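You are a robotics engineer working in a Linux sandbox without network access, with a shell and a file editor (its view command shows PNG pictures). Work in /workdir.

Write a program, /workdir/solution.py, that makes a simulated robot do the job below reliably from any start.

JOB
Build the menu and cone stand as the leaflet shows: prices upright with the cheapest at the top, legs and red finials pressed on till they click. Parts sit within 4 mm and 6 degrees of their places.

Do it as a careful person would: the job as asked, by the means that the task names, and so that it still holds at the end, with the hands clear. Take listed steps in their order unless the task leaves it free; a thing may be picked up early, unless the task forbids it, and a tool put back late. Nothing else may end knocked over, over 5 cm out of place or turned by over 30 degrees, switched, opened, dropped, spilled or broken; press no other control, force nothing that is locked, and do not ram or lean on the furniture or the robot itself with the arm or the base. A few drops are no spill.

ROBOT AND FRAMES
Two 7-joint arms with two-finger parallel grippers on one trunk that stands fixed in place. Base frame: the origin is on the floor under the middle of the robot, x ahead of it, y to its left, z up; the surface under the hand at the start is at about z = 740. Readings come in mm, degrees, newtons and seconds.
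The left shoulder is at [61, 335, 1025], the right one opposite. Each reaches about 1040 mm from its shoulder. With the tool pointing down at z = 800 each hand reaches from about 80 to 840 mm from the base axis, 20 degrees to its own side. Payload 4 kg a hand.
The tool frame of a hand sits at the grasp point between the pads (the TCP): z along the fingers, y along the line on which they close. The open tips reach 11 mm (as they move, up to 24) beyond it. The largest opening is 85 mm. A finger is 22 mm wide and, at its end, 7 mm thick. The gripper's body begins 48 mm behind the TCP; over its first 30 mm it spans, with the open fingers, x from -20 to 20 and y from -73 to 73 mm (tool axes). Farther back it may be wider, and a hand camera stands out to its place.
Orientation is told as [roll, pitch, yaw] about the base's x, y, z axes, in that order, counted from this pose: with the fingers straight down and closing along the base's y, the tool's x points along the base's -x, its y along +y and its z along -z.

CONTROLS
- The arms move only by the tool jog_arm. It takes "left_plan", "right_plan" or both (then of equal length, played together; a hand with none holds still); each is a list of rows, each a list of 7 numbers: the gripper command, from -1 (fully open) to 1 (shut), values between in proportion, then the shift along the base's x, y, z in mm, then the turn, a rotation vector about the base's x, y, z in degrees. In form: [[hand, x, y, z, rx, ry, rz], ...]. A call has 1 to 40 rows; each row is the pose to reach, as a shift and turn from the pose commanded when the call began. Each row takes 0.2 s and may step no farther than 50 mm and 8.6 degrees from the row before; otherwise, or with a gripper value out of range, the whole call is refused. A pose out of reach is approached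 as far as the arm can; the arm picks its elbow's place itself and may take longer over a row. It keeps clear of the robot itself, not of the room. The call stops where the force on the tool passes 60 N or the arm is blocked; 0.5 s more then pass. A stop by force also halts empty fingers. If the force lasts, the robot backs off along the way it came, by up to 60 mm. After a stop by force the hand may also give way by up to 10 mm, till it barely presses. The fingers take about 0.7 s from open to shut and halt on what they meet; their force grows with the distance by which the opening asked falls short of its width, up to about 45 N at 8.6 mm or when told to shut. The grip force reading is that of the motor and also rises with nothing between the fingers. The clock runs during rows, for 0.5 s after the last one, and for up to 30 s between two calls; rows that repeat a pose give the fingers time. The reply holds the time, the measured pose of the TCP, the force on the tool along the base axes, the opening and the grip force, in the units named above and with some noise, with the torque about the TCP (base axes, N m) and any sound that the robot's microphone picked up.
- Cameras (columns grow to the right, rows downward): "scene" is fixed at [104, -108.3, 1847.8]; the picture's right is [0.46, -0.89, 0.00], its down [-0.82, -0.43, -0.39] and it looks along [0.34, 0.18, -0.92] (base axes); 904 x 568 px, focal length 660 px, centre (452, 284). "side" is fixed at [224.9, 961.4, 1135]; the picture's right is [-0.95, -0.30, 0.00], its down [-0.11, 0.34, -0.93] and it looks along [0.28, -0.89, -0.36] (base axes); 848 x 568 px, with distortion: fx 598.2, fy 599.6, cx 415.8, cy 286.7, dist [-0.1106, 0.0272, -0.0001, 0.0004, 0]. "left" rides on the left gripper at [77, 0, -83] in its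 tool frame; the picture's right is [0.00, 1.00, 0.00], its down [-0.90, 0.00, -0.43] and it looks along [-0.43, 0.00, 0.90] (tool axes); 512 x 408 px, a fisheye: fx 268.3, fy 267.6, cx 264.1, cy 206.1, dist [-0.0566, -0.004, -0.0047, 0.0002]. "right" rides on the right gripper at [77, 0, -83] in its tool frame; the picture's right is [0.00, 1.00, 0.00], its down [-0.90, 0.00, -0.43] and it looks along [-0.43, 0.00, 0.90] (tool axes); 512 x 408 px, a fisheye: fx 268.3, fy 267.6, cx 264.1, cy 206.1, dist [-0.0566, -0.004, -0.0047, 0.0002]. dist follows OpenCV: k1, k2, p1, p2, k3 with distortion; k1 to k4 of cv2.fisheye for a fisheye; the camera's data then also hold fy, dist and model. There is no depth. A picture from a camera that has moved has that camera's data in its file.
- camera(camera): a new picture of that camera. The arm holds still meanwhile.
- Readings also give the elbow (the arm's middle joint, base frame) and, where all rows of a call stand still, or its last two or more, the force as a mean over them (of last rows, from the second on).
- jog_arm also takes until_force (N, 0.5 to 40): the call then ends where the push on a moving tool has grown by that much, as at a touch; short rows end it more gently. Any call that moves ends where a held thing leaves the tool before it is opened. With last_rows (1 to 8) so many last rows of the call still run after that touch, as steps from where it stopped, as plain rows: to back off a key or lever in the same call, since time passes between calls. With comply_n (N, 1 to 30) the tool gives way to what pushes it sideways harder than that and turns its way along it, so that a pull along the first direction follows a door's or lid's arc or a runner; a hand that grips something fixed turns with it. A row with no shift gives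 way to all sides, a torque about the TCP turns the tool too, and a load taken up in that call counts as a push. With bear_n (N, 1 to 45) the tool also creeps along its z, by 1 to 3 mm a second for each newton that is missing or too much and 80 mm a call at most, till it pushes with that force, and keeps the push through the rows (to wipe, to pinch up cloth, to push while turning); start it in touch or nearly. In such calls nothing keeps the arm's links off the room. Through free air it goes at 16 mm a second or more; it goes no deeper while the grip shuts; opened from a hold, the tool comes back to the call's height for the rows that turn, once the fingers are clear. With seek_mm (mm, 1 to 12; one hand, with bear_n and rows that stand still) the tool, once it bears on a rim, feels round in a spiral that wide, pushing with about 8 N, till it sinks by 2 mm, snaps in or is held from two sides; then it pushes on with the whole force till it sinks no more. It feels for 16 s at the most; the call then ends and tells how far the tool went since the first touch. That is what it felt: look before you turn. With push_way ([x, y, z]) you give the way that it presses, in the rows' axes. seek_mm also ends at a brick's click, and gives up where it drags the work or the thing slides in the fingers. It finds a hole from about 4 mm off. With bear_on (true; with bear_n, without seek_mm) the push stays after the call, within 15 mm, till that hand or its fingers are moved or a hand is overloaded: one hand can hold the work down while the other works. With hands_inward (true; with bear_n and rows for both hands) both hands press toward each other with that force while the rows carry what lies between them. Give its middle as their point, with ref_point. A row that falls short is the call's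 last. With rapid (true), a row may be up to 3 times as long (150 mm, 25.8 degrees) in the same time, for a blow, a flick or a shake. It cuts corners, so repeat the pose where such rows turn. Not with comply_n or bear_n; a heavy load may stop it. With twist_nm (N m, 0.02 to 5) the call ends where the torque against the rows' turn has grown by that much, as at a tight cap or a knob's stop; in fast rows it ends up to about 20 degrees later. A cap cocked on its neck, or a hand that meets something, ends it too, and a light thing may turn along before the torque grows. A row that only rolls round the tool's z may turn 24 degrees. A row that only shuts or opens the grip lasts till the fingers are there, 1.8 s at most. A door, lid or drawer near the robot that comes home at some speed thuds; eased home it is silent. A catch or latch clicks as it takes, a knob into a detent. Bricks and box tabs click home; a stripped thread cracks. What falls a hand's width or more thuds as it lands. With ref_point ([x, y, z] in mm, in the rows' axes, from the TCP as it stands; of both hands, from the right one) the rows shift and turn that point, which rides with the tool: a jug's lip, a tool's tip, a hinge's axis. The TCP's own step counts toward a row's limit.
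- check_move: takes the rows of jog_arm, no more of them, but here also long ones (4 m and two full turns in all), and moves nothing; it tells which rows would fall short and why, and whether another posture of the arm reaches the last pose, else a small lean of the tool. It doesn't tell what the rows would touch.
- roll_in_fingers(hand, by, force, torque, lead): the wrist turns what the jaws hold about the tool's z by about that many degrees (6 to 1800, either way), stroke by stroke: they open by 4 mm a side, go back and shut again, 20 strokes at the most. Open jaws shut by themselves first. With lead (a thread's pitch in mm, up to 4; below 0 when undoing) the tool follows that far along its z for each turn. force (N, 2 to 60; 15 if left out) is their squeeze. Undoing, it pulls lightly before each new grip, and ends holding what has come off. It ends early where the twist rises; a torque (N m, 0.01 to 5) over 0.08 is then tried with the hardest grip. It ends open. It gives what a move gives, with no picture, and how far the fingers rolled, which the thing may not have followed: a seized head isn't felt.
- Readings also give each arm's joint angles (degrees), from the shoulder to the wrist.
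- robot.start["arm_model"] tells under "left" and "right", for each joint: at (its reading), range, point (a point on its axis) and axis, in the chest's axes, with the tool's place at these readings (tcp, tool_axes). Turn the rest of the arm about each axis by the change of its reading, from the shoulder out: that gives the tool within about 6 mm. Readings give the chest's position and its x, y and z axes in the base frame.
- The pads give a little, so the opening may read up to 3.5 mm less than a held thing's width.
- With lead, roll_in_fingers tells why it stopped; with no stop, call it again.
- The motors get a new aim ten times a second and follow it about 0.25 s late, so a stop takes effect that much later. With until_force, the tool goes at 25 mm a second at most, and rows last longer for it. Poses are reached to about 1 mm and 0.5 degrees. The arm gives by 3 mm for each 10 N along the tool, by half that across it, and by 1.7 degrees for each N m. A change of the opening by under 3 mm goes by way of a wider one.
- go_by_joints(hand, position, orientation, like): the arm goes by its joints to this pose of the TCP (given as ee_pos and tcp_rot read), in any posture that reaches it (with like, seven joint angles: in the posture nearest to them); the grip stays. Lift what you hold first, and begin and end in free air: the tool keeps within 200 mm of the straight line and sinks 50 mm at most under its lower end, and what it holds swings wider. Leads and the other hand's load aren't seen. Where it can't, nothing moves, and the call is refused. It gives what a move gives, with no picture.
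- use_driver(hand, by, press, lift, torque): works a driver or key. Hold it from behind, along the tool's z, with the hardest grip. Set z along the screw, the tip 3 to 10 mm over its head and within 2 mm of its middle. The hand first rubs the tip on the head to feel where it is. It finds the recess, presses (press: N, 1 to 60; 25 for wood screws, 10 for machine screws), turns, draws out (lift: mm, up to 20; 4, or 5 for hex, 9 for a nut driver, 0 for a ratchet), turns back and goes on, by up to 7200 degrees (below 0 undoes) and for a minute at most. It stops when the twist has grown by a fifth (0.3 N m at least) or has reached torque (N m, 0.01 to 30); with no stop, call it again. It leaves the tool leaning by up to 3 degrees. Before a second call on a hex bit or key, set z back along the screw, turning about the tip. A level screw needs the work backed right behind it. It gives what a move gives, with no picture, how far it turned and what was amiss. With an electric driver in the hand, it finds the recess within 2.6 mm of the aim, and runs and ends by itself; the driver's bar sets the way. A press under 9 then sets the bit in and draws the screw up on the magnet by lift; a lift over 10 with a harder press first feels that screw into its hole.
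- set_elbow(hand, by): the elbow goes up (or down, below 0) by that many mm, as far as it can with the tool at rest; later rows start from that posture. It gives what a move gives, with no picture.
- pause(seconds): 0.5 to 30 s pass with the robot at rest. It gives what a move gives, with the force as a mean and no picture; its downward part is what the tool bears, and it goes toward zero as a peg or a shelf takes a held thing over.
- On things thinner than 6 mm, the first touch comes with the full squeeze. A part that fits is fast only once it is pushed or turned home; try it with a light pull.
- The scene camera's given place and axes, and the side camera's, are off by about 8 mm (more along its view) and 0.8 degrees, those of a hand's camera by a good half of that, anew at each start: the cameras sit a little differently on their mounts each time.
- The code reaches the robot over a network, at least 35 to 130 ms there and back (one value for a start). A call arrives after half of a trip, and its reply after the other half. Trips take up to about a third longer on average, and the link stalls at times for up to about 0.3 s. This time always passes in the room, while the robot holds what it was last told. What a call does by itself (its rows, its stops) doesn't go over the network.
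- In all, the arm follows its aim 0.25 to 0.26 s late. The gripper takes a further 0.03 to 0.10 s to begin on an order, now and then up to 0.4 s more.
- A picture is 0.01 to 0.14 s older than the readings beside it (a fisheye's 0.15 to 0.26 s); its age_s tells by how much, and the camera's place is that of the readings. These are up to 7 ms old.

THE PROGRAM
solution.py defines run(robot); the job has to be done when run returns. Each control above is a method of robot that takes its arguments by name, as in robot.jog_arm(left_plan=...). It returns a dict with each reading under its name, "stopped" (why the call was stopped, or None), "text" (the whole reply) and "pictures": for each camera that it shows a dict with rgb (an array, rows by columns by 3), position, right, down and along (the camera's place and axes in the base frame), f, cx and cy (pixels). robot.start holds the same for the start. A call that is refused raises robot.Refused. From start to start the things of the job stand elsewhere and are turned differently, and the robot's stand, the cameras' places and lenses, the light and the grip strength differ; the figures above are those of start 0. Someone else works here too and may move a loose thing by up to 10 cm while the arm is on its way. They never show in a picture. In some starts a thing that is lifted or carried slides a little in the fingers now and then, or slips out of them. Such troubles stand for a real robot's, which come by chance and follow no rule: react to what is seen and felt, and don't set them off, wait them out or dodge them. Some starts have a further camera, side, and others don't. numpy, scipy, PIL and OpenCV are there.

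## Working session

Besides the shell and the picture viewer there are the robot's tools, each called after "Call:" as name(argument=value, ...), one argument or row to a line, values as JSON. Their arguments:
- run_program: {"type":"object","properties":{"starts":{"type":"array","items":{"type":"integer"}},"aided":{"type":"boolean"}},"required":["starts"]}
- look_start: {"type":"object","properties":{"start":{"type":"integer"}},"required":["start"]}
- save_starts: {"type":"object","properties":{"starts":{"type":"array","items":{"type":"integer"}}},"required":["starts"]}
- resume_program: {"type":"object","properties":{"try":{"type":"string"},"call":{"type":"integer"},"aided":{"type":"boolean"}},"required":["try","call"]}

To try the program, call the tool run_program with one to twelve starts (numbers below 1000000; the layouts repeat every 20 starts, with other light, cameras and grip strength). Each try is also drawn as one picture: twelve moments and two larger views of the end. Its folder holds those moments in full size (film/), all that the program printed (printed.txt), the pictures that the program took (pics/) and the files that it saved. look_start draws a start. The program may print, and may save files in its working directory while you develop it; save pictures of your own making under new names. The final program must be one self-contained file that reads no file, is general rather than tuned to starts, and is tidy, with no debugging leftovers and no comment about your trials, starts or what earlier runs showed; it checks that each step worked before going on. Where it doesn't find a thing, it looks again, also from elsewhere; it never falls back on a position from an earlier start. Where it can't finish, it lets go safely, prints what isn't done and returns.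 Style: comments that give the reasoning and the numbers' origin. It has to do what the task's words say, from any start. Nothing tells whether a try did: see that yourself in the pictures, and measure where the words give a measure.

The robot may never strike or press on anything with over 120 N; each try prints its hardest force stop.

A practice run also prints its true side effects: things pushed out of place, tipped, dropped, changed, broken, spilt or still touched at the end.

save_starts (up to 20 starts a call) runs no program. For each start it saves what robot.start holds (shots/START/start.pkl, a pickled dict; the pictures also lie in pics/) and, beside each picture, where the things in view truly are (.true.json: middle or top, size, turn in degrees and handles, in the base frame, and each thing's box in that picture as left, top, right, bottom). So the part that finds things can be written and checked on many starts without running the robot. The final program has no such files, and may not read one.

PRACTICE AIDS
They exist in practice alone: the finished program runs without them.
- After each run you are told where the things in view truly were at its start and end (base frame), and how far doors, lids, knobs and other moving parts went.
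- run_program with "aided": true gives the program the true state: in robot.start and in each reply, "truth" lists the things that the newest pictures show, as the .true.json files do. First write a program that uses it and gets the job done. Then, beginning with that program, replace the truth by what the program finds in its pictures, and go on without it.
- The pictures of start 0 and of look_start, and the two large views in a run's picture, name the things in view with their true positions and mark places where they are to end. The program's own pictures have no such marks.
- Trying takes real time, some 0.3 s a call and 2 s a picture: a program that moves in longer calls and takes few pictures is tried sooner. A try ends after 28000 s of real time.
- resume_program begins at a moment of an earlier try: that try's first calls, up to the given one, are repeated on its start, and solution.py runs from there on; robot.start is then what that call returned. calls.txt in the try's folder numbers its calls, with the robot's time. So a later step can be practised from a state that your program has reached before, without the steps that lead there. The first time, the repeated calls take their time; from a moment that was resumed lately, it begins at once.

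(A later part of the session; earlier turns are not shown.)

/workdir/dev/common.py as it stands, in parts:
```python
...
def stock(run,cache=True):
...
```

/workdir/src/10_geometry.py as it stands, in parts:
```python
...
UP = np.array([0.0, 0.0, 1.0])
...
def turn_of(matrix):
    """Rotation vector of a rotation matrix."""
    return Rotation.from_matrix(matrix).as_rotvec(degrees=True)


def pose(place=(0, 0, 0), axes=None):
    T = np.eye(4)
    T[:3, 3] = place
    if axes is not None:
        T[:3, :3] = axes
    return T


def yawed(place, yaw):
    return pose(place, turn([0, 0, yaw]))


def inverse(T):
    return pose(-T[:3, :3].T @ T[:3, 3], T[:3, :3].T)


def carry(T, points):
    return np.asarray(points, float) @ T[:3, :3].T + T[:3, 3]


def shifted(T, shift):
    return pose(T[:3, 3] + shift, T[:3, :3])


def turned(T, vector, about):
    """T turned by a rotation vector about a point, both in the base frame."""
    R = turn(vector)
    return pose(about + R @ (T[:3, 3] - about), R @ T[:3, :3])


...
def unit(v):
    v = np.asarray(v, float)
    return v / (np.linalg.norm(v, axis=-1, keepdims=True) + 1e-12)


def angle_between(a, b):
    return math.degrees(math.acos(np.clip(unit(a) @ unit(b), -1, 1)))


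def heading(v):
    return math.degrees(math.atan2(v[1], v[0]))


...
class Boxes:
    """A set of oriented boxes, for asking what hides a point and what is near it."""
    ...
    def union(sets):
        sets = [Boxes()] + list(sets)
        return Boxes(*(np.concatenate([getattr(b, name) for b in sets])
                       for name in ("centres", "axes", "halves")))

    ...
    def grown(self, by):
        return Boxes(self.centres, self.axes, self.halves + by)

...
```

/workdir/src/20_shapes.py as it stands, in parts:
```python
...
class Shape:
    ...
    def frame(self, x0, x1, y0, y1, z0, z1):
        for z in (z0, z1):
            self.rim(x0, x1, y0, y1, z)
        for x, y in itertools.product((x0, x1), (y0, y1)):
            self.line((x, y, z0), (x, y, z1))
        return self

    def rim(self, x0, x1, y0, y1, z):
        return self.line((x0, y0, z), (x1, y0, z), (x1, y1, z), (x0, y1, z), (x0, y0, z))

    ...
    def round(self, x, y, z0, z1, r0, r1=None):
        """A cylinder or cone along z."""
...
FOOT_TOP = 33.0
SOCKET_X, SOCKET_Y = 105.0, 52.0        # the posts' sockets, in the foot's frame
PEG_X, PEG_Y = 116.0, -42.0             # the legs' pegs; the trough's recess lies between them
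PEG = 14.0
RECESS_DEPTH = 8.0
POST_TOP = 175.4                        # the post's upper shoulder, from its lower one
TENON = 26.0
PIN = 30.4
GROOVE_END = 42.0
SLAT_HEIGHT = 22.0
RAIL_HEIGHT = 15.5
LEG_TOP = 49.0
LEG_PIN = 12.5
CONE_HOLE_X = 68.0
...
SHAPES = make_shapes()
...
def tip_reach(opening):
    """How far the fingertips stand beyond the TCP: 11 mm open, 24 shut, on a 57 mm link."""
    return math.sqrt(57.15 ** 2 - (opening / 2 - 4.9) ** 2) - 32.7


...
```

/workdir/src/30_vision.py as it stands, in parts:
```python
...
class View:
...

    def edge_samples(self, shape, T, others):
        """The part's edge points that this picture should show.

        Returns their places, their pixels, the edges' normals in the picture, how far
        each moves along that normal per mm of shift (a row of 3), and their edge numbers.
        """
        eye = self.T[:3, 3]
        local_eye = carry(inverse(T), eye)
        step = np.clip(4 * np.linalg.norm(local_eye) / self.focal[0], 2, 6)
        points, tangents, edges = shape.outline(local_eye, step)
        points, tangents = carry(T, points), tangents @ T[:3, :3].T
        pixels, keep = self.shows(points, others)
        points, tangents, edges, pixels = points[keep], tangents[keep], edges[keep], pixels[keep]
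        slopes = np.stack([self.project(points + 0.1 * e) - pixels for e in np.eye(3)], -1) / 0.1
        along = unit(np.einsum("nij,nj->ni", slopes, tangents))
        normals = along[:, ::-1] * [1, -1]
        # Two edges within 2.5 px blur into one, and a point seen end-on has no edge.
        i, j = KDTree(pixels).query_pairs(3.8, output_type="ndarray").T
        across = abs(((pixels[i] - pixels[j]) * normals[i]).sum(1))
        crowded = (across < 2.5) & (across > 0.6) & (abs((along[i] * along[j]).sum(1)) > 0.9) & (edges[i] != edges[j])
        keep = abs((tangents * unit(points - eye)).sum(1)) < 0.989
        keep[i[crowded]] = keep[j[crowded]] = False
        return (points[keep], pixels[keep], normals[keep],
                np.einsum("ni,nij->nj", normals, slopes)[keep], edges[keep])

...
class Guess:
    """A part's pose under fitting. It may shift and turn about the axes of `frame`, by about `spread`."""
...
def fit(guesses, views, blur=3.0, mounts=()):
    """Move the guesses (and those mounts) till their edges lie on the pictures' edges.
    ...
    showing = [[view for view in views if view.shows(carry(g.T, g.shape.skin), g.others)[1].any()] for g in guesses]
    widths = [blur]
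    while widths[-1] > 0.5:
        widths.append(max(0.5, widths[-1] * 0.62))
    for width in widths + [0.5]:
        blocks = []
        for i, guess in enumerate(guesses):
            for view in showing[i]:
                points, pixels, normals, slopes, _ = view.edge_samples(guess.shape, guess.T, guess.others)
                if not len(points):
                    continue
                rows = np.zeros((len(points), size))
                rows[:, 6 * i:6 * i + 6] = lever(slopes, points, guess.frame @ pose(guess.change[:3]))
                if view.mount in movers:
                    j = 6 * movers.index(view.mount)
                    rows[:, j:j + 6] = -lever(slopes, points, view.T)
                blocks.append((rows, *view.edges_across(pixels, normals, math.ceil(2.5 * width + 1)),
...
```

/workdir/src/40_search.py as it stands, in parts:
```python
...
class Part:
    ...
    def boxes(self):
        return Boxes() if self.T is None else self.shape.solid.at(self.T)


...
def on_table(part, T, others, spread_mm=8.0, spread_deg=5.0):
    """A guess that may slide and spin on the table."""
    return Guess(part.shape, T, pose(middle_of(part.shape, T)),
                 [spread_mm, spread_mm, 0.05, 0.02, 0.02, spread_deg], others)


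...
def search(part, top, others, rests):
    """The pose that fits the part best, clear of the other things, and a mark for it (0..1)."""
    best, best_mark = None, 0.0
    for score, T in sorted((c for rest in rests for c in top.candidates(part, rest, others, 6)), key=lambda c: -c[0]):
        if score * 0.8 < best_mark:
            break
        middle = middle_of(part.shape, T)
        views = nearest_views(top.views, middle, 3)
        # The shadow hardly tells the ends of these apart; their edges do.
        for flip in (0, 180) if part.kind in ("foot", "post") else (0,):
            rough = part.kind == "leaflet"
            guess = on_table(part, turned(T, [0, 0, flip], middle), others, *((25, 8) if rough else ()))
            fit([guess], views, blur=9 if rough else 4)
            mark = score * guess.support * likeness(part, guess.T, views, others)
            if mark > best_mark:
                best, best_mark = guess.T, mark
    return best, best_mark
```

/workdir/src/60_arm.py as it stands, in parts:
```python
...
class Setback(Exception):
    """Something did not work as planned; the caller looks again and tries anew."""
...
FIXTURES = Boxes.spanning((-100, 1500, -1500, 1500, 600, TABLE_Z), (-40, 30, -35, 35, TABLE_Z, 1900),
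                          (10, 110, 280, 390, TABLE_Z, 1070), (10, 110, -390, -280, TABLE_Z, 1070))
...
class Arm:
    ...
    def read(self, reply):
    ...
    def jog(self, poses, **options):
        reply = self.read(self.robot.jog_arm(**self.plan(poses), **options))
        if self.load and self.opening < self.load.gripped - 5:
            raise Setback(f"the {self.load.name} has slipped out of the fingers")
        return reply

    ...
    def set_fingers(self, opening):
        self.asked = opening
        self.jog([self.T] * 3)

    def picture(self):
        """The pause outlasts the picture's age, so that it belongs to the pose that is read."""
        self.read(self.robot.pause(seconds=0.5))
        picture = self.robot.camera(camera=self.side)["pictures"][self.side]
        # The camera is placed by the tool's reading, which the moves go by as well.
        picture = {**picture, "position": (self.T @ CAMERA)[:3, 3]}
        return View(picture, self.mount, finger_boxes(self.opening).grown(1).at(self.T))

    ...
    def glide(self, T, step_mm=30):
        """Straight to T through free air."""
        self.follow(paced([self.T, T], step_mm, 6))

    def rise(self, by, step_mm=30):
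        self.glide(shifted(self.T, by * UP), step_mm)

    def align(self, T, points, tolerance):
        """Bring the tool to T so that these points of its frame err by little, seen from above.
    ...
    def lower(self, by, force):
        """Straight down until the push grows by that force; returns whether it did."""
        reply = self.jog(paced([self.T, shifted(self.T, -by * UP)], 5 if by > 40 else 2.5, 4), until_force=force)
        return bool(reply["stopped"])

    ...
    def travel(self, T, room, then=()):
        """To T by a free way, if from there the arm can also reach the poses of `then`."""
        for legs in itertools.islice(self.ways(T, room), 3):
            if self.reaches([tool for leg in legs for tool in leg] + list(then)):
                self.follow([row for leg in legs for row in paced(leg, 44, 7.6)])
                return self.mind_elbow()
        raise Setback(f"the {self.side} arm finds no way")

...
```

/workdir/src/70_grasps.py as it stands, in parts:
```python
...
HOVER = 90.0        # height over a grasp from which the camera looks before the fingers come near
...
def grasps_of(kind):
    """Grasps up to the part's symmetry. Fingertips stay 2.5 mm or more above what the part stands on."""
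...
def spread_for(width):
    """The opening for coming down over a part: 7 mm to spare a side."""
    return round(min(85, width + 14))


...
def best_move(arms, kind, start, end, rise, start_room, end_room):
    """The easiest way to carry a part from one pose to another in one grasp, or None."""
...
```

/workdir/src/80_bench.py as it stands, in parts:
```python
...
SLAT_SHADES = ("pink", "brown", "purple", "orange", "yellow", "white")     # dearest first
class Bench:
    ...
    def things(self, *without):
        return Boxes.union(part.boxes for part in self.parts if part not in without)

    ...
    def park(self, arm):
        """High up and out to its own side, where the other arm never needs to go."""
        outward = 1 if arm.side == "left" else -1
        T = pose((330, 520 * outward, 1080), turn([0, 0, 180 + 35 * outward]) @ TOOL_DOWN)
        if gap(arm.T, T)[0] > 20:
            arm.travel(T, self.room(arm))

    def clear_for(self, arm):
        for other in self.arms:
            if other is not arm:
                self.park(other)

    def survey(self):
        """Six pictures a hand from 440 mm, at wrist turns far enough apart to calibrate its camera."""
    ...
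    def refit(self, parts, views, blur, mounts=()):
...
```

View /workdir/dev/t.png

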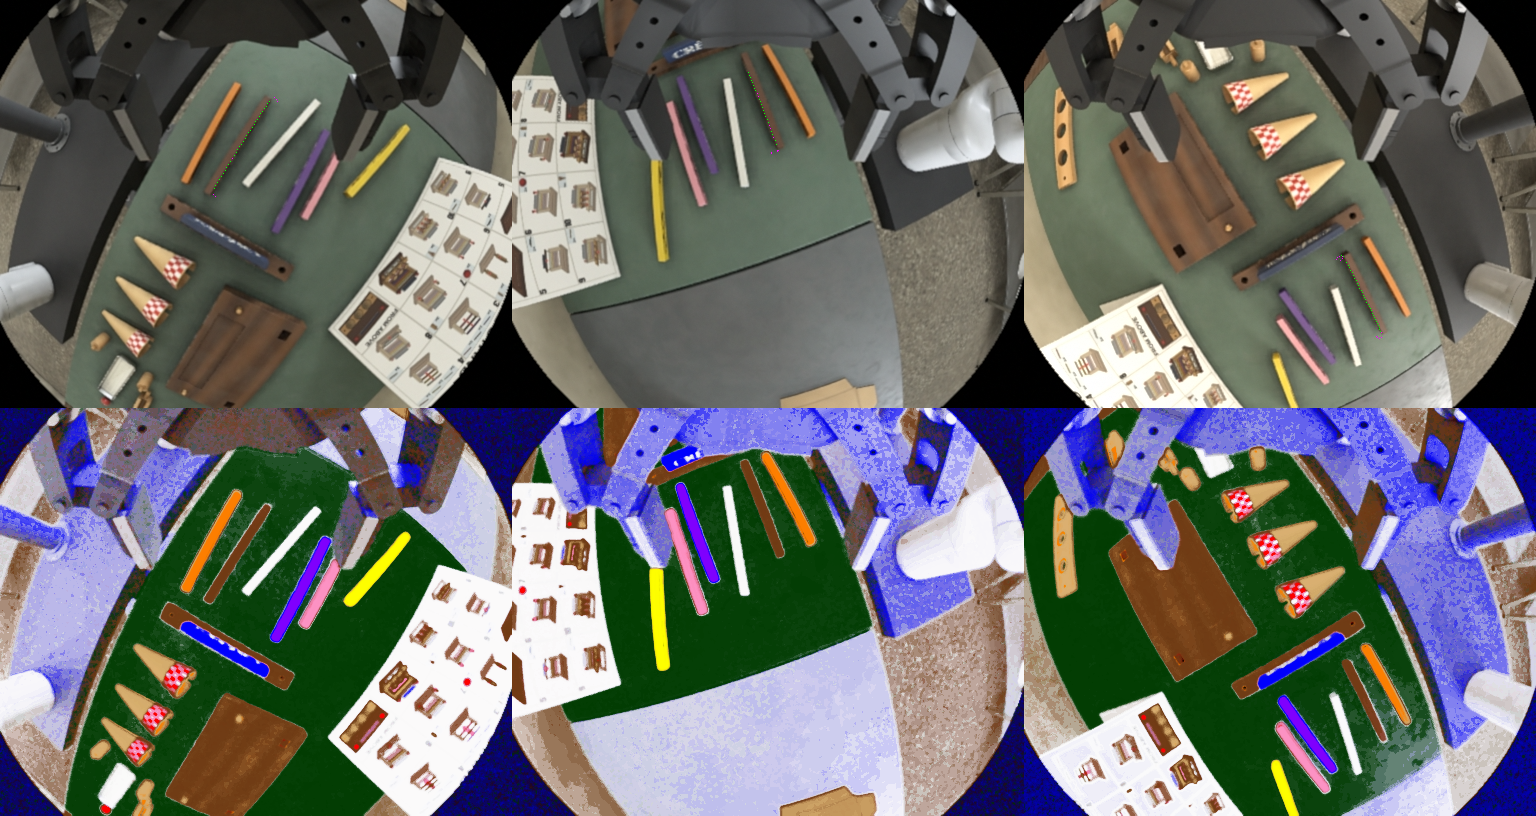

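```bash
cd /workdir; python3 - <<'E'
p='src/30_vision.py';s=open(p).read()
s=s.replace("def edge_samples(self, shape, T, others):","def edge_samples(self, shape, T, others, sharp=True):")
s=s.replace('''        # Two edges within 2.5 px blur into one, and a point seen end-on has no edge.
        i, j = KDTree(pixels).query_pairs(3.8, output_type="ndarray").T
        across = abs(((pixels[i] - pixels[j]) * normals[i]).sum(1))
        crowded = (across < 2.5) & (across > 0.6) & (abs((along[i] * along[j]).sum(1)) > 0.9) & (edges[i] != edges[j])
        keep = abs((tangents * unit(points - eye)).sum(1)) < 0.989
        keep[i[crowded]] = keep[j[crowded]] = False
''','''        keep = abs((tangents * unit(points - eye)).sum(1)) < 0.989       # not seen end-on
        if sharp:       # two edges within 2.5 px blur into one that lies between them
            i, j = KDTree(pixels).query_pairs(3.8, output_type="ndarray").T
            across = abs(((pixels[i] - pixels[j]) * normals[i]).sum(1))
            crowded = (across < 2.5) & (across > 0.6) & (abs((along[i] * along[j]).sum(1)) > 0.9) & (edges[i] != edges[j])
            keep[i[crowded]] = keep[j[crowded]] = False
''')
s=s.replace("view.edge_samples(guess.shape, guess.T, guess.others)","view.edge_samples(guess.shape, guess.T, guess.others, width < 0.9)")
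open(p,'w').write(s)
p='src/40_search.py';s=open(p).read()
s=s.replace("blur=9 if rough else 4","blur=9 if rough else 3")
open(p,'w').write(s)
p='src/80_bench.py';s=open(p).read()
s=s.rstrip('\n')+'''

    def measure_hold(self, arm, view):
        """Flat pads centre and square a part; along them it can slide, and it can swing about them."""
        part = arm.load
        pads = arm.T @ pose((0, 0, tip_reach(arm.opening) - 8))
        guess = Guess(part.shape, part.T, pads, [1.5, 0.5, 1.5, 0.4, 1.0, 0.4])
        fit([guess], [view], 4)
        arm.hold = inverse(arm.T) @ guess.T
        part.T = guess.T
        view.hand = Boxes.union([view.hand, part.boxes.grown(0.5)])
        return guess

    def measure_stand(self, arm, views, parts):
        """Find the foot anew, and on it these parts, which have a little play in their seats."""
        foot = on_table(self.foot, self.foot.T, self.things(self.foot, arm.load), 1.5, 0.5)
        fit([foot], views, 3)
        self.foot.T = foot.T
        for part in self.parts:
            if part.seat is not None:
                part.T = foot.T @ part.seat
        guesses = [Guess(part.shape, part.T, part.T, [0.7, 0.7, 0.4, 0.4, 0.4, 1.5], self.things(part, arm.load))
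                   for part in parts]
        if guesses:
            fit(guesses, views, 3)
        for part, guess in zip(parts, guesses):
            part.T = guess.T
        return [foot] + guesses


'''
open(p,'w').write(s)
E
cat > src/90_job.py <<'E'
# ======================================================================
# The job
# ======================================================================

# seat: the part's pose in the foot's frame. entry: how far above it the part first meets a rim.
Step = collections.namedtuple("Step", "name seat entry")


def leaflet_steps():
    """The leaflet's panels 2 to 10, each as the steps that it leaves in free order."""
    shoulder = FOOT_TOP + POST_TOP
    rail = FOOT_TOP + LEG_TOP
    panels = [[Step("post", yawed((s * SOCKET_X, SOCKET_Y, FOOT_TOP), 90 + 90 * s), TENON) for s in (-1, 1)]]
    for i, shade in enumerate(SLAT_SHADES):
        height = FOOT_TOP + GROOVE_END + i * SLAT_HEIGHT
        panels.append([Step(f"{shade} slat", pose((0, SOCKET_Y, height)), shoulder - height)])
    return panels + [
        [Step("top rail", pose((0, SOCKET_Y, shoulder)), PIN)],
        [Step("finial", pose((s * SOCKET_X, SOCKET_Y, shoulder + RAIL_HEIGHT)), PIN - RAIL_HEIGHT) for s in (-1, 1)],
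        [Step("leg", pose((s * PEG_X, PEG_Y, FOOT_TOP)), PEG) for s in (-1, 1)],
        [Step("trough", pose((0, PEG_Y, FOOT_TOP - RECESS_DEPTH)), RECESS_DEPTH)],
        [Step("cone rail", pose((0, PEG_Y, rail)), LEG_PIN)],
        # The middle cone goes first, as the fingers would not fit between the outer two.
        [Step("cone", pose((0, PEG_Y, CONE_TIP)), rail + 15 - CONE_TIP)],
        [Step("cone", pose((s * CONE_HOLE_X, PEG_Y, CONE_TIP)), rail + 15 - CONE_TIP) for s in (-1, 1)]]


CONE_TIP = 28.0

# The parts that a kind is put onto, where that is not the foot.
SUPPORTS = {"slat": "post", "top rail": "post", "finial": "post", "cone rail": "leg"}

# The points of a part that have to find their way in.
TIPS = {"post": [(0, 0, -TENON)], "slat": [(-96, 0, 0), (96, 0, 0)], "top rail": [(-105, 0, 0), (105, 0, 0)],
        "cone rail": [(-116, 0, 0), (116, 0, 0)], "trough": [(-90, 0, 0), (90, 0, 0)]}

LOOK_OVER = 55.0        # height over the entry from which the stand is looked at first


class Builder(Bench):
    def choose(self, steps):
        """The easiest of these steps, with the part and the move for it."""
        choices = []
        for step in steps:
            for part in self.parts:
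                if part.name == step.name and part.seat is None and part.T is not None:
                    room = Boxes.union([FIXTURES, self.things(part)])
                    move = best_move(self.arms, part.kind, part.T, self.foot.T @ step.seat,
                                     step.entry + LOOK_OVER, room, room)
                    if move:
                        choices.append((step, part, move))
        return min(choices, key=lambda choice: choice[2].cost, default=None)

    def take(self, part, move):
        arm, grasp = move.arm, move.grasp
        self.clear_for(arm)
        part.T = move.start
        arm.asked = spread_for(grasp.width)
        arm.travel(shifted(part.T @ grasp.tool, HOVER * UP), self.room(arm), [part.T @ grasp.tool])
        views = [arm.picture()]
        self.refit([part], views, 4)
        arm.glide(shifted(part.T @ grasp.tool, 35 * UP))
        views.append(arm.picture())
        self.refit([part], views, 2)
        T = part.T @ grasp.tool
        arm.align(shifted(T, 30 * UP), [(0, 0, 20)], 0.8)
        if arm.lower(arm.T[2, 3] - T[2, 3], 6):
            arm.rise(50)
            raise Setback(f"the fingers met something over the {part.name}")
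        arm.set_fingers(grasp.width - 7 if part.kind == "cone" else 0)
        if abs(arm.opening - grasp.width) > 6:
            arm.set_fingers(spread_for(grasp.width))
            arm.rise(HOVER)
            raise Setback(f"the fingers missed the {part.name}")
        # The pads have centred and squared the part; along them it lies where it was seen.
        seen, meant = inverse(arm.T) @ part.T, inverse(grasp.tool)
        swing = turn_of(seen[:3, :3] @ meant[:3, :3].T)[1]
        contact = carry(grasp.tool, (0, 0, 14))
        arm.hold = turned(meant, swing * Y, np.array([0, 0, 14.0]))
        arm.hold = shifted(arm.hold, (carry(seen, contact) - carry(arm.hold, contact)) * [1, 0, 1])
        arm.load, part.gripped = part, arm.opening
        arm.rise(HOVER)
        self.measure_hold(arm, arm.picture())

    def supports(self, part, step):
        found = [other for other in self.parts if other.kind == SUPPORTS.get(part.kind) and other.seat is not None]
        if part.kind == "finial":
            return sorted(found, key=lambda post: abs(post.seat[0, 3] - step.seat[0, 3]))[:1]
        return found

    def goal(self, seat, entry, supports):
        """The seat, moved as far as the supports stand off their own at the height of the entry."""
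        T = self.foot.T @ seat
        if supports:
            tops = [(0, 0, seat[2, 3] + entry - part.seat[2, 3]) for part in supports]
            meant = np.array([carry(self.foot.T @ part.seat, top) for part, top in zip(supports, tops)])
            found = np.array([carry(part.T, top) for part, top in zip(supports, tops)])
            if len(supports) == 2:
                T = turned(T, (heading(found[1] - found[0]) - heading(meant[1] - meant[0])) * UP, T[:3, 3])
            T = shifted(T, (found - meant).mean(0) * [1, 1, 0])
        return T

    def fit_in(self, arm, step, end):
        part = arm.load
        seat = inverse(self.foot.T) @ end
        supports = self.supports(part, step)

        def tool_at(height):
            return shifted(self.goal(seat, step.entry, supports), height * UP) @ inverse(arm.hold)

        def height():
            return carry(part.T, TIPS.get(part.kind, [(0, 0, 0)]))[:, 2].mean() - carry(self.foot.T @ seat, TIPS.get(part.kind, [(0, 0, 0)]))[:, 2].mean()

        arm.travel(tool_at(step.entry + LOOK_OVER), self.room(arm), [tool_at(0)])
        views = []
        for over in (10, 3):
            views.append(arm.picture())
            self.measure_hold(arm, views[-1])
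            self.measure_stand(arm, views, supports)
            if over == 10:
                arm.glide(tool_at(step.entry + over), 15)
        error = arm.align(tool_at(step.entry + 4), carry(arm.hold, TIPS.get(part.kind, [(0, 0, 0)])), 0.3)
        note("aligned", round(error, 2), "height", round(height(), 1), "entry", step.entry)
        touched = arm.lower(height() + 6, 5)
        note("lowered", touched, round(height(), 1), arm.force)
        if height() > (4 if part.kind in ("leg", "finial") else 2):
            self.measure_hold(arm, arm.picture())
            reply = arm.jog([arm.T] * 3, bear_n=10, seek_mm=3, push_way=[0, 0, -1])
            note("seek", round(height(), 1), arm.force, reply["stopped"])
            if height() > 2:
                touched = arm.lower(height() + 6, 6)
                note("lowered", touched, round(height(), 1), arm.force)
        if part.kind in ("leg", "finial", "post"):
            for force in (10, 15, 15):
                touched = arm.lower(20, force)
                note("pressed", touched, round(height(), 1), arm.force)
            arm.jog([shifted(arm.T, UP * arm.force[2] * 0.3)] * 3)
        self.measure_hold(arm, arm.picture())
        note("final", round(height(), 1), arm.force)
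        good = height() < 3
        arm.load = None
        arm.set_fingers(spread_for(part.gripped))
        part.seat = seat
        part.T = self.foot.T @ seat
        arm.rise(step.entry + LOOK_OVER)
        view = arm.picture()
        guess = Guess(part.shape, part.T, part.T, [2, 2, 2, 2, 2, 2], self.things(part))
        fit([guess], [view], 4)
        note("check", good, guess.change, round(guess.support, 2), guess.count)

    def build(self):
        self.survey()
        for panel in leaflet_steps():
            while panel:
                choice = self.choose(panel)
                if not choice:
                    note("NO MOVE", panel[0].name)
                    break
                step, part, move = choice
                note("==", step.name, move.arm.side, round(move.cost, 1), inverse(move.grasp.tool)[:3, 3], round(angle_between(move.grasp.tool[:3, 2], -UP)))
                panel = [other for other in panel if other is not step]
                try:
                    self.take(part, move)
                    self.fit_in(move.arm, step, move.end)
                except Setback as trouble:
                    note("SETBACK", trouble)
                    move.arm.load = None
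                    move.arm.set_fingers(spread_for(move.grasp.width))
                    move.arm.rise(100)
        for arm in self.arms:
            self.park(arm)


def run(robot):
    Builder(robot).build()
E
cat > dev/t_plan.py <<'E'
exec(open('/workdir/dev/common.py').read())
for k in SHAPES:
    if k not in('leaflet','foot'):print(k,len(grasps_of(k)),end='; ')
print()
for run in sys.argv[1:]:
    b=stock(run,'-n' not in sys.argv);b.__class__=Builder;out=[];t0=time.time()
    for panel in leaflet_steps():
        while panel:
            c=b.choose(panel)
            if c: step,part,m=c;out.append(f"{step.name[:4]}:{m.arm.side[0]}{m.cost:.1f}")
            else: step=panel[0];part=[p for p in b.parts if p.name==step.name and p.seat is None][0];out.append(step.name[:4]+':XXX')
            panel=[o for o in panel if o is not step];part.seat=step.seat;part.T=b.foot.T@step.seat
    print(run[4:],' '.join(out),round(time.time()-t0),flush=True)
E
rm dev/cache_007_start15.pkl; export OMP_NUM_THREADS=1;  python3 dev/t_plan.py 005_start0 006_start{7,8,19,1,13} 007_start2 > /tmp/a.txt 2>&1 & python3 dev/t_plan.py 007_start{3,4,6,9,12,15,16} > /tmp/b.txt 2>&1; wait; cat /tmp/a.txt /tmp/b.txt
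```

```text
post 140; slat 130; top rail 96; cone rail 48; trough 36; leg 12; finial 12; cone 11; 
start0 post:r0.0 post:l0.5 pink:l0.0 brow:l0.0 purp:l0.0 oran:l0.1 yell:l0.0 whit:l0.0 top :r0.1 fini:r0.0 fini:l0.1 leg:r0.0 leg:l0.1 trou:r0.0 cone:r0.2 cone:l0.7 cone:r0.6 cone:l0.6 17
start7 post:r0.2 post:r1.4 pink:l0.1 brow:r0.1 purp:r0.1 oran:r0.1 yell:l0.0 whit:r0.0 top :l0.1 fini:l0.3 fini:r0.5 leg:l0.1 leg:r0.5 trou:l0.1 cone:r0.2 cone:r0.0 cone:l0.3 cone:XXX 15
start8 post:l0.1 post:XXX pink:l0.7 brow:l0.6 purp:l0.3 oran:l0.2 yell:XXX whit:l0.1 top :l0.2 fini:l0.2 fini:r2.9 leg:r0.0 leg:r0.7 trou:r0.0 cone:r0.2 cone:l0.2 cone:r0.4 cone:XXX 11
start19 post:r0.2 post:XXX pink:r3.5 brow:r0.1 purp:r0.1 oran:r0.1 yell:r1.2 whit:r0.0 top :r0.1 fini:r0.0 fini:r0.8 leg:r0.0 leg:r0.4 trou:r0.0 cone:r0.4 cone:r0.1 cone:r0.0 cone:XXX 10
start1 post:r0.0 post:r2.2 pink:r4.3 brow:r0.9 purp:r2.0 oran:r0.6 yell:XXX whit:r0.4 top :r0.8 fini:r0.3 fini:r0.8 leg:r0.0 leg:r0.0 trou:r0.0 cone:r0.2 cone:r0.4 cone:r0.7 cone:l0.9 11
start13 post:r0.0 post:r1.7 pink:r1.3 brow:r0.6 purp:r3.1 oran:r0.5 yell:XXX whit:r0.2 top :r0.6 fini:r0.2 fini:r0.7 leg:r0.0 leg:r0.0 trou:r0.0 cone:r0.5 cone:r0.6 cone:r0.7 cone:l1.4 11
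start2 post:r0.6 post:l0.4 pink:l0.4 brow:r2.0 purp:l0.3 oran:l0.2 yell:l0.1 whit:r0.0 top :r0.1 fini:r0.0 fini:r0.3 leg:r0.0 leg:l0.3 trou:r0.0 cone:r0.2 cone:XXX cone:r0.9 cone:l1.4 12
post 140; slat 130; top rail 96; cone rail 48; trough 36; leg 12; finial 12; cone 11; 
start3 post:r0.0 post:l0.1 pink:l0.0 brow:r0.1 purp:l0.0 oran:r0.2 yell:l0.0 whit:l0.0 top :r0.1 fini:r0.2 fini:l0.2 leg:r0.0 leg:l0.1 trou:r0.0 cone:r0.8 cone:r0.7 cone:l1.0 cone:XXX 15
start4 post:r0.0 post:l0.0 pink:l0.2 brow:l0.2 purp:l0.1 oran:r0.1 yell:l0.0 whit:l0.0 top :l0.1 fini:r0.0 fini:r0.3 leg:l0.1 leg:l0.2 trou:r0.0 cone:r0.3 cone:r0.4 cone:l0.6 cone:r0.9 15
start6 post:r0.2 post:l0.0 pink:l0.0 brow:r0.1 purp:l0.0 oran:r0.2 yell:r0.1 whit:l0.0 top :l0.0 fini:r0.2 fini:l0.2 leg:l0.1 leg:l0.1 trou:l0.1 cone:r0.2 cone:r0.7 cone:l0.6 cone:r0.6 17
start9 post:r0.0 post:l0.0 pink:l0.2 brow:r0.1 purp:l0.1 oran:r0.1 yell:l0.0 whit:l0.0 top :l0.1 fini:r0.0 fini:r0.4 leg:l0.1 leg:r0.1 trou:r0.0 cone:r0.2 cone:r0.4 cone:l0.6 cone:r1.1 15
start12 post:r0.0 post:l0.1 pink:l0.0 brow:r0.1 purp:l1.8 oran:r0.1 yell:l0.0 whit:l0.0 top :r0.1 fini:l0.3 fini:r0.5 leg:l0.1 leg:l0.1 trou:l0.1 cone:r0.2 cone:r0.7 cone:l0.6 cone:r0.6 16
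start15 post:r0.0 post:l0.8 pink:r0.1 brow:r0.1 purp:r0.0 oran:r0.2 yell:r0.1 whit:r0.0 top :r0.0 fini:r0.0 fini:r0.0 leg:r0.0 leg:l0.1 trou:r0.1 cone:r0.4 cone:r0.4 cone:r0.4 cone:l0.6 12
start16 post:r1.3 post:XXX pink:XXX brow:XXX purp:XXX oran:XXX yell:XXX whit:l1.9 top :l2.1 fini:r1.1 fini:r2.2 leg:r0.0 leg:r0.0 trou:r0.0 cone:XXX cone:r0.6 cone:r0.8 cone:l0.9 9
```

```bash
cd /workdir && ls -la . src dev runs | head -120 && wc -l src/* && cat dev/build.sh
```

```text
.:
total 108
drwxr-xr-x  9 agent agent  4096 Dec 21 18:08 .
drwxr-xr-x 22 root  root   4096 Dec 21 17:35 ..
drwxr-xr-x  2 agent agent  4096 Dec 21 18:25 __pycache__
drwxr-xr-x  2 agent agent  4096 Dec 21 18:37 dev
drwxr-xr-x  2 agent agent  4096 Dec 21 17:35 pics
drwxr-xr-x 21 agent agent  4096 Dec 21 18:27 runs
drwxr-xr-x 22 agent agent  4096 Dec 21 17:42 shots
-rw-r--r--  1 agent agent 66628 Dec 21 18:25 solution.py
drwxr-xr-x  2 agent agent  4096 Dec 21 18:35 src
drwxr-xr-x  3 agent agent  4096 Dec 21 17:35 start0

dev:
total 19240
drwxr-xr-x 2 agent agent    4096 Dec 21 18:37 .
drwxr-xr-x 9 agent agent    4096 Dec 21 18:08 ..
-rw-r--r-- 1 agent agent    2516 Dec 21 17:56 ba.py
-rw-r--r-- 1 agent agent    1587 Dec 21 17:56 ba2.py
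-rwxr-xr-x 1 agent agent     188 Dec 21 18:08 build.sh
-rw-r--r-- 1 agent agent    3664 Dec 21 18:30 cache_005_start0.pkl
-rw-r--r-- 1 agent agent    3664 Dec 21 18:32 cache_006_start1.pkl
-rw-r--r-- 1 agent agent    3632 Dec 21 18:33 cache_006_start13.pkl
-rw-r--r-- 1 agent agent    3632 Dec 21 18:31 cache_006_start19.pkl
-rw-r--r-- 1 agent agent    3648 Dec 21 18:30 cache_006_start7.pkl
-rw-r--r-- 1 agent agent    3632 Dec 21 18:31 cache_006_start8.pkl
-rw-r--r-- 1 agent agent    3680 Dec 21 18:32 cache_007_start12.pkl
-rw-r--r-- 1 agent agent    3648 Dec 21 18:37 cache_007_start15.pkl
-rw-r--r-- 1 agent agent    3616 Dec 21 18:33 cache_007_start16.pkl
-rw-r--r-- 1 agent agent    3632 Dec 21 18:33 cache_007_start2.pkl
-rw-r--r-- 1 agent agent    3656 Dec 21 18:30 cache_007_start3.pkl
-rw-r--r-- 1 agent agent    3632 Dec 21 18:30 cache_007_start4.pkl
-rw-r--r-- 1 agent agent    3616 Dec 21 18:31 cache_007_start6.pkl
-rw-r--r-- 1 agent agent    3648 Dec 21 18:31 cache_007_start9.pkl
-rw-r--r-- 1 agent agent    1094 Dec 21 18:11 calls.py
-rw-r--r-- 1 agent agent    1852 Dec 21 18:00 col.py
-rw-r--r-- 1 agent agent    3455 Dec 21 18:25 common.py
-rw-r--r-- 1 agent agent    2862 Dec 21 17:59 dims.py
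-rw-r--r-- 1 agent agent     443 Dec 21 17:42 dump.py
-rw-r--r-- 1 agent agent    1030 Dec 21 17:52 k0.py
-rw-r--r-- 1 agent agent    1437 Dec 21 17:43 lib0.py
-rw-r--r-- 1 agent agent     176 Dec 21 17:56 m0r.npy
-rw-r--r-- 1 agent agent     609 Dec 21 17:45 mont.py
-rw-r--r-- 1 agent agent     603 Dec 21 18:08 rec.py
-rw-r--r-- 1 agent agent    1520 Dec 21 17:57 rect.py
-rw-r--r-- 1 agent agent 2886549 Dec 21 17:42 sc0.png
-rw-r--r-- 1 agent agent 2802078 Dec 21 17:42 sc1.png
-rw-r--r-- 1 agent agent 3042532 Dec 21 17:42 sc2.png
-rw-r--r-- 1 agent agent 2763777 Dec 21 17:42 sc3.png
-rw-r--r-- 1 agent agent 2884743 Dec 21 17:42 sc4.png
-rw-r--r-- 1 agent agent   79205 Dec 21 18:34 shade_data.pkl
-rw-r--r-- 1 agent agent 1808632 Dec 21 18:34 t.png
-rw-r--r-- 1 agent agent     538 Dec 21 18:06 t0.py
-rw-r--r-- 1 agent agent     543 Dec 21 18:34 t1.py
-rw-r--r-- 1 agent agent 3266722 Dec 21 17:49 t2.png
-rw-r--r-- 1 agent agent    1614 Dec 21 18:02 t_kin.py
-rw-r--r-- 1 agent agent     720 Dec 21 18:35 t_plan.py
-rw-r--r-- 1 agent agent    1915 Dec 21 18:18 t_search.py
-rw-r--r-- 1 agent agent     995 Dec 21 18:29 t_stock.py
-rw-r--r-- 1 agent agent     160 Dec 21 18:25 x_survey.py

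runs:
total 84
drwxr-xr-x 21 agent agent 4096 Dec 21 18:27 .
drwxr-xr-x  9 agent agent 4096 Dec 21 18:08 ..
drwxr-xr-x  4 agent agent 4096 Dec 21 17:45 002_start0
drwxr-xr-x  4 agent agent 4096 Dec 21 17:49 003_start0
drwxr-xr-x  4 agent agent 4096 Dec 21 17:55 004_start0
drwxr-xr-x  4 agent agent 4096 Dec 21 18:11 005_start0
drwxr-xr-x  4 agent agent 4096 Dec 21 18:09 005_start8
drwxr-xr-x  4 agent agent 4096 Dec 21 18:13 006_start1
drwxr-xr-x  4 agent agent 4096 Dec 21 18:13 006_start13
drwxr-xr-x  4 agent agent 4096 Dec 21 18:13 006_start19
drwxr-xr-x  4 agent agent 4096 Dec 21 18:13 006_start2
drwxr-xr-x  4 agent agent 4096 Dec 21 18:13 006_start7
drwxr-xr-x  4 agent agent 4096 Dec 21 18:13 006_start8
drwxr-xr-x  4 agent agent 4096 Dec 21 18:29 007_start12
drwxr-xr-x  4 agent agent 4096 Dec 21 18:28 007_start15
drwxr-xr-x  4 agent agent 4096 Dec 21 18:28 007_start16
drwxr-xr-x  4 agent agent 4096 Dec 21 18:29 007_start2
drwxr-xr-x  4 agent agent 4096 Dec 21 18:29 007_start3
drwxr-xr-x  4 agent agent 4096 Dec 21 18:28 007_start4
drwxr-xr-x  4 agent agent 4096 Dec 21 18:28 007_start6
drwxr-xr-x  4 agent agent 4096 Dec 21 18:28 007_start9

src:
total 104
drwxr-xr-x 2 agent agent  4096 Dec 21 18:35 .
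drwxr-xr-x 9 agent agent  4096 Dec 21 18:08 ..
-rw-r--r-- 1 agent agent  5971 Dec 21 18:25 10_geometry.py
-rw-r--r-- 1 agent agent  9254 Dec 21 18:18 20_shapes.py
-rw-r--r-- 1 agent agent 13520 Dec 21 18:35 30_vision.py
-rw-r--r-- 1 agent agent  9870 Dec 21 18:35 40_search.py
-rw-r--r-- 1 agent agent  6462 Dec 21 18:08 50_kinematics.py
-rw-r--r-- 1 agent agent 11124 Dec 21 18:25 60_arm.py
-rw-r--r-- 1 agent agent  6181 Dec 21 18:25 70_grasps.py
-rw-r--r-- 1 agent agent  5118 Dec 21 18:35 80_bench.py
-rw-r--r-- 1 agent agent  8594 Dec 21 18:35 90_job.py
  160 src/10_geometry.py
  204 src/20_shapes.py
  256 src/30_vision.py
  198 src/40_search.py
  122 src/50_kinematics.py
  216 src/60_arm.py
  119 src/70_grasps.py
  109 src/80_bench.py
  175 src/90_job.py
 1559 total
#!/bin/bash
# build.sh [extra files] : concatenates src + extras into solution.py
cd /workdir; cat src/[0-9]*.py "$@" > solution.py; python3 -m py_compile solution.py && wc -l solution.py
```

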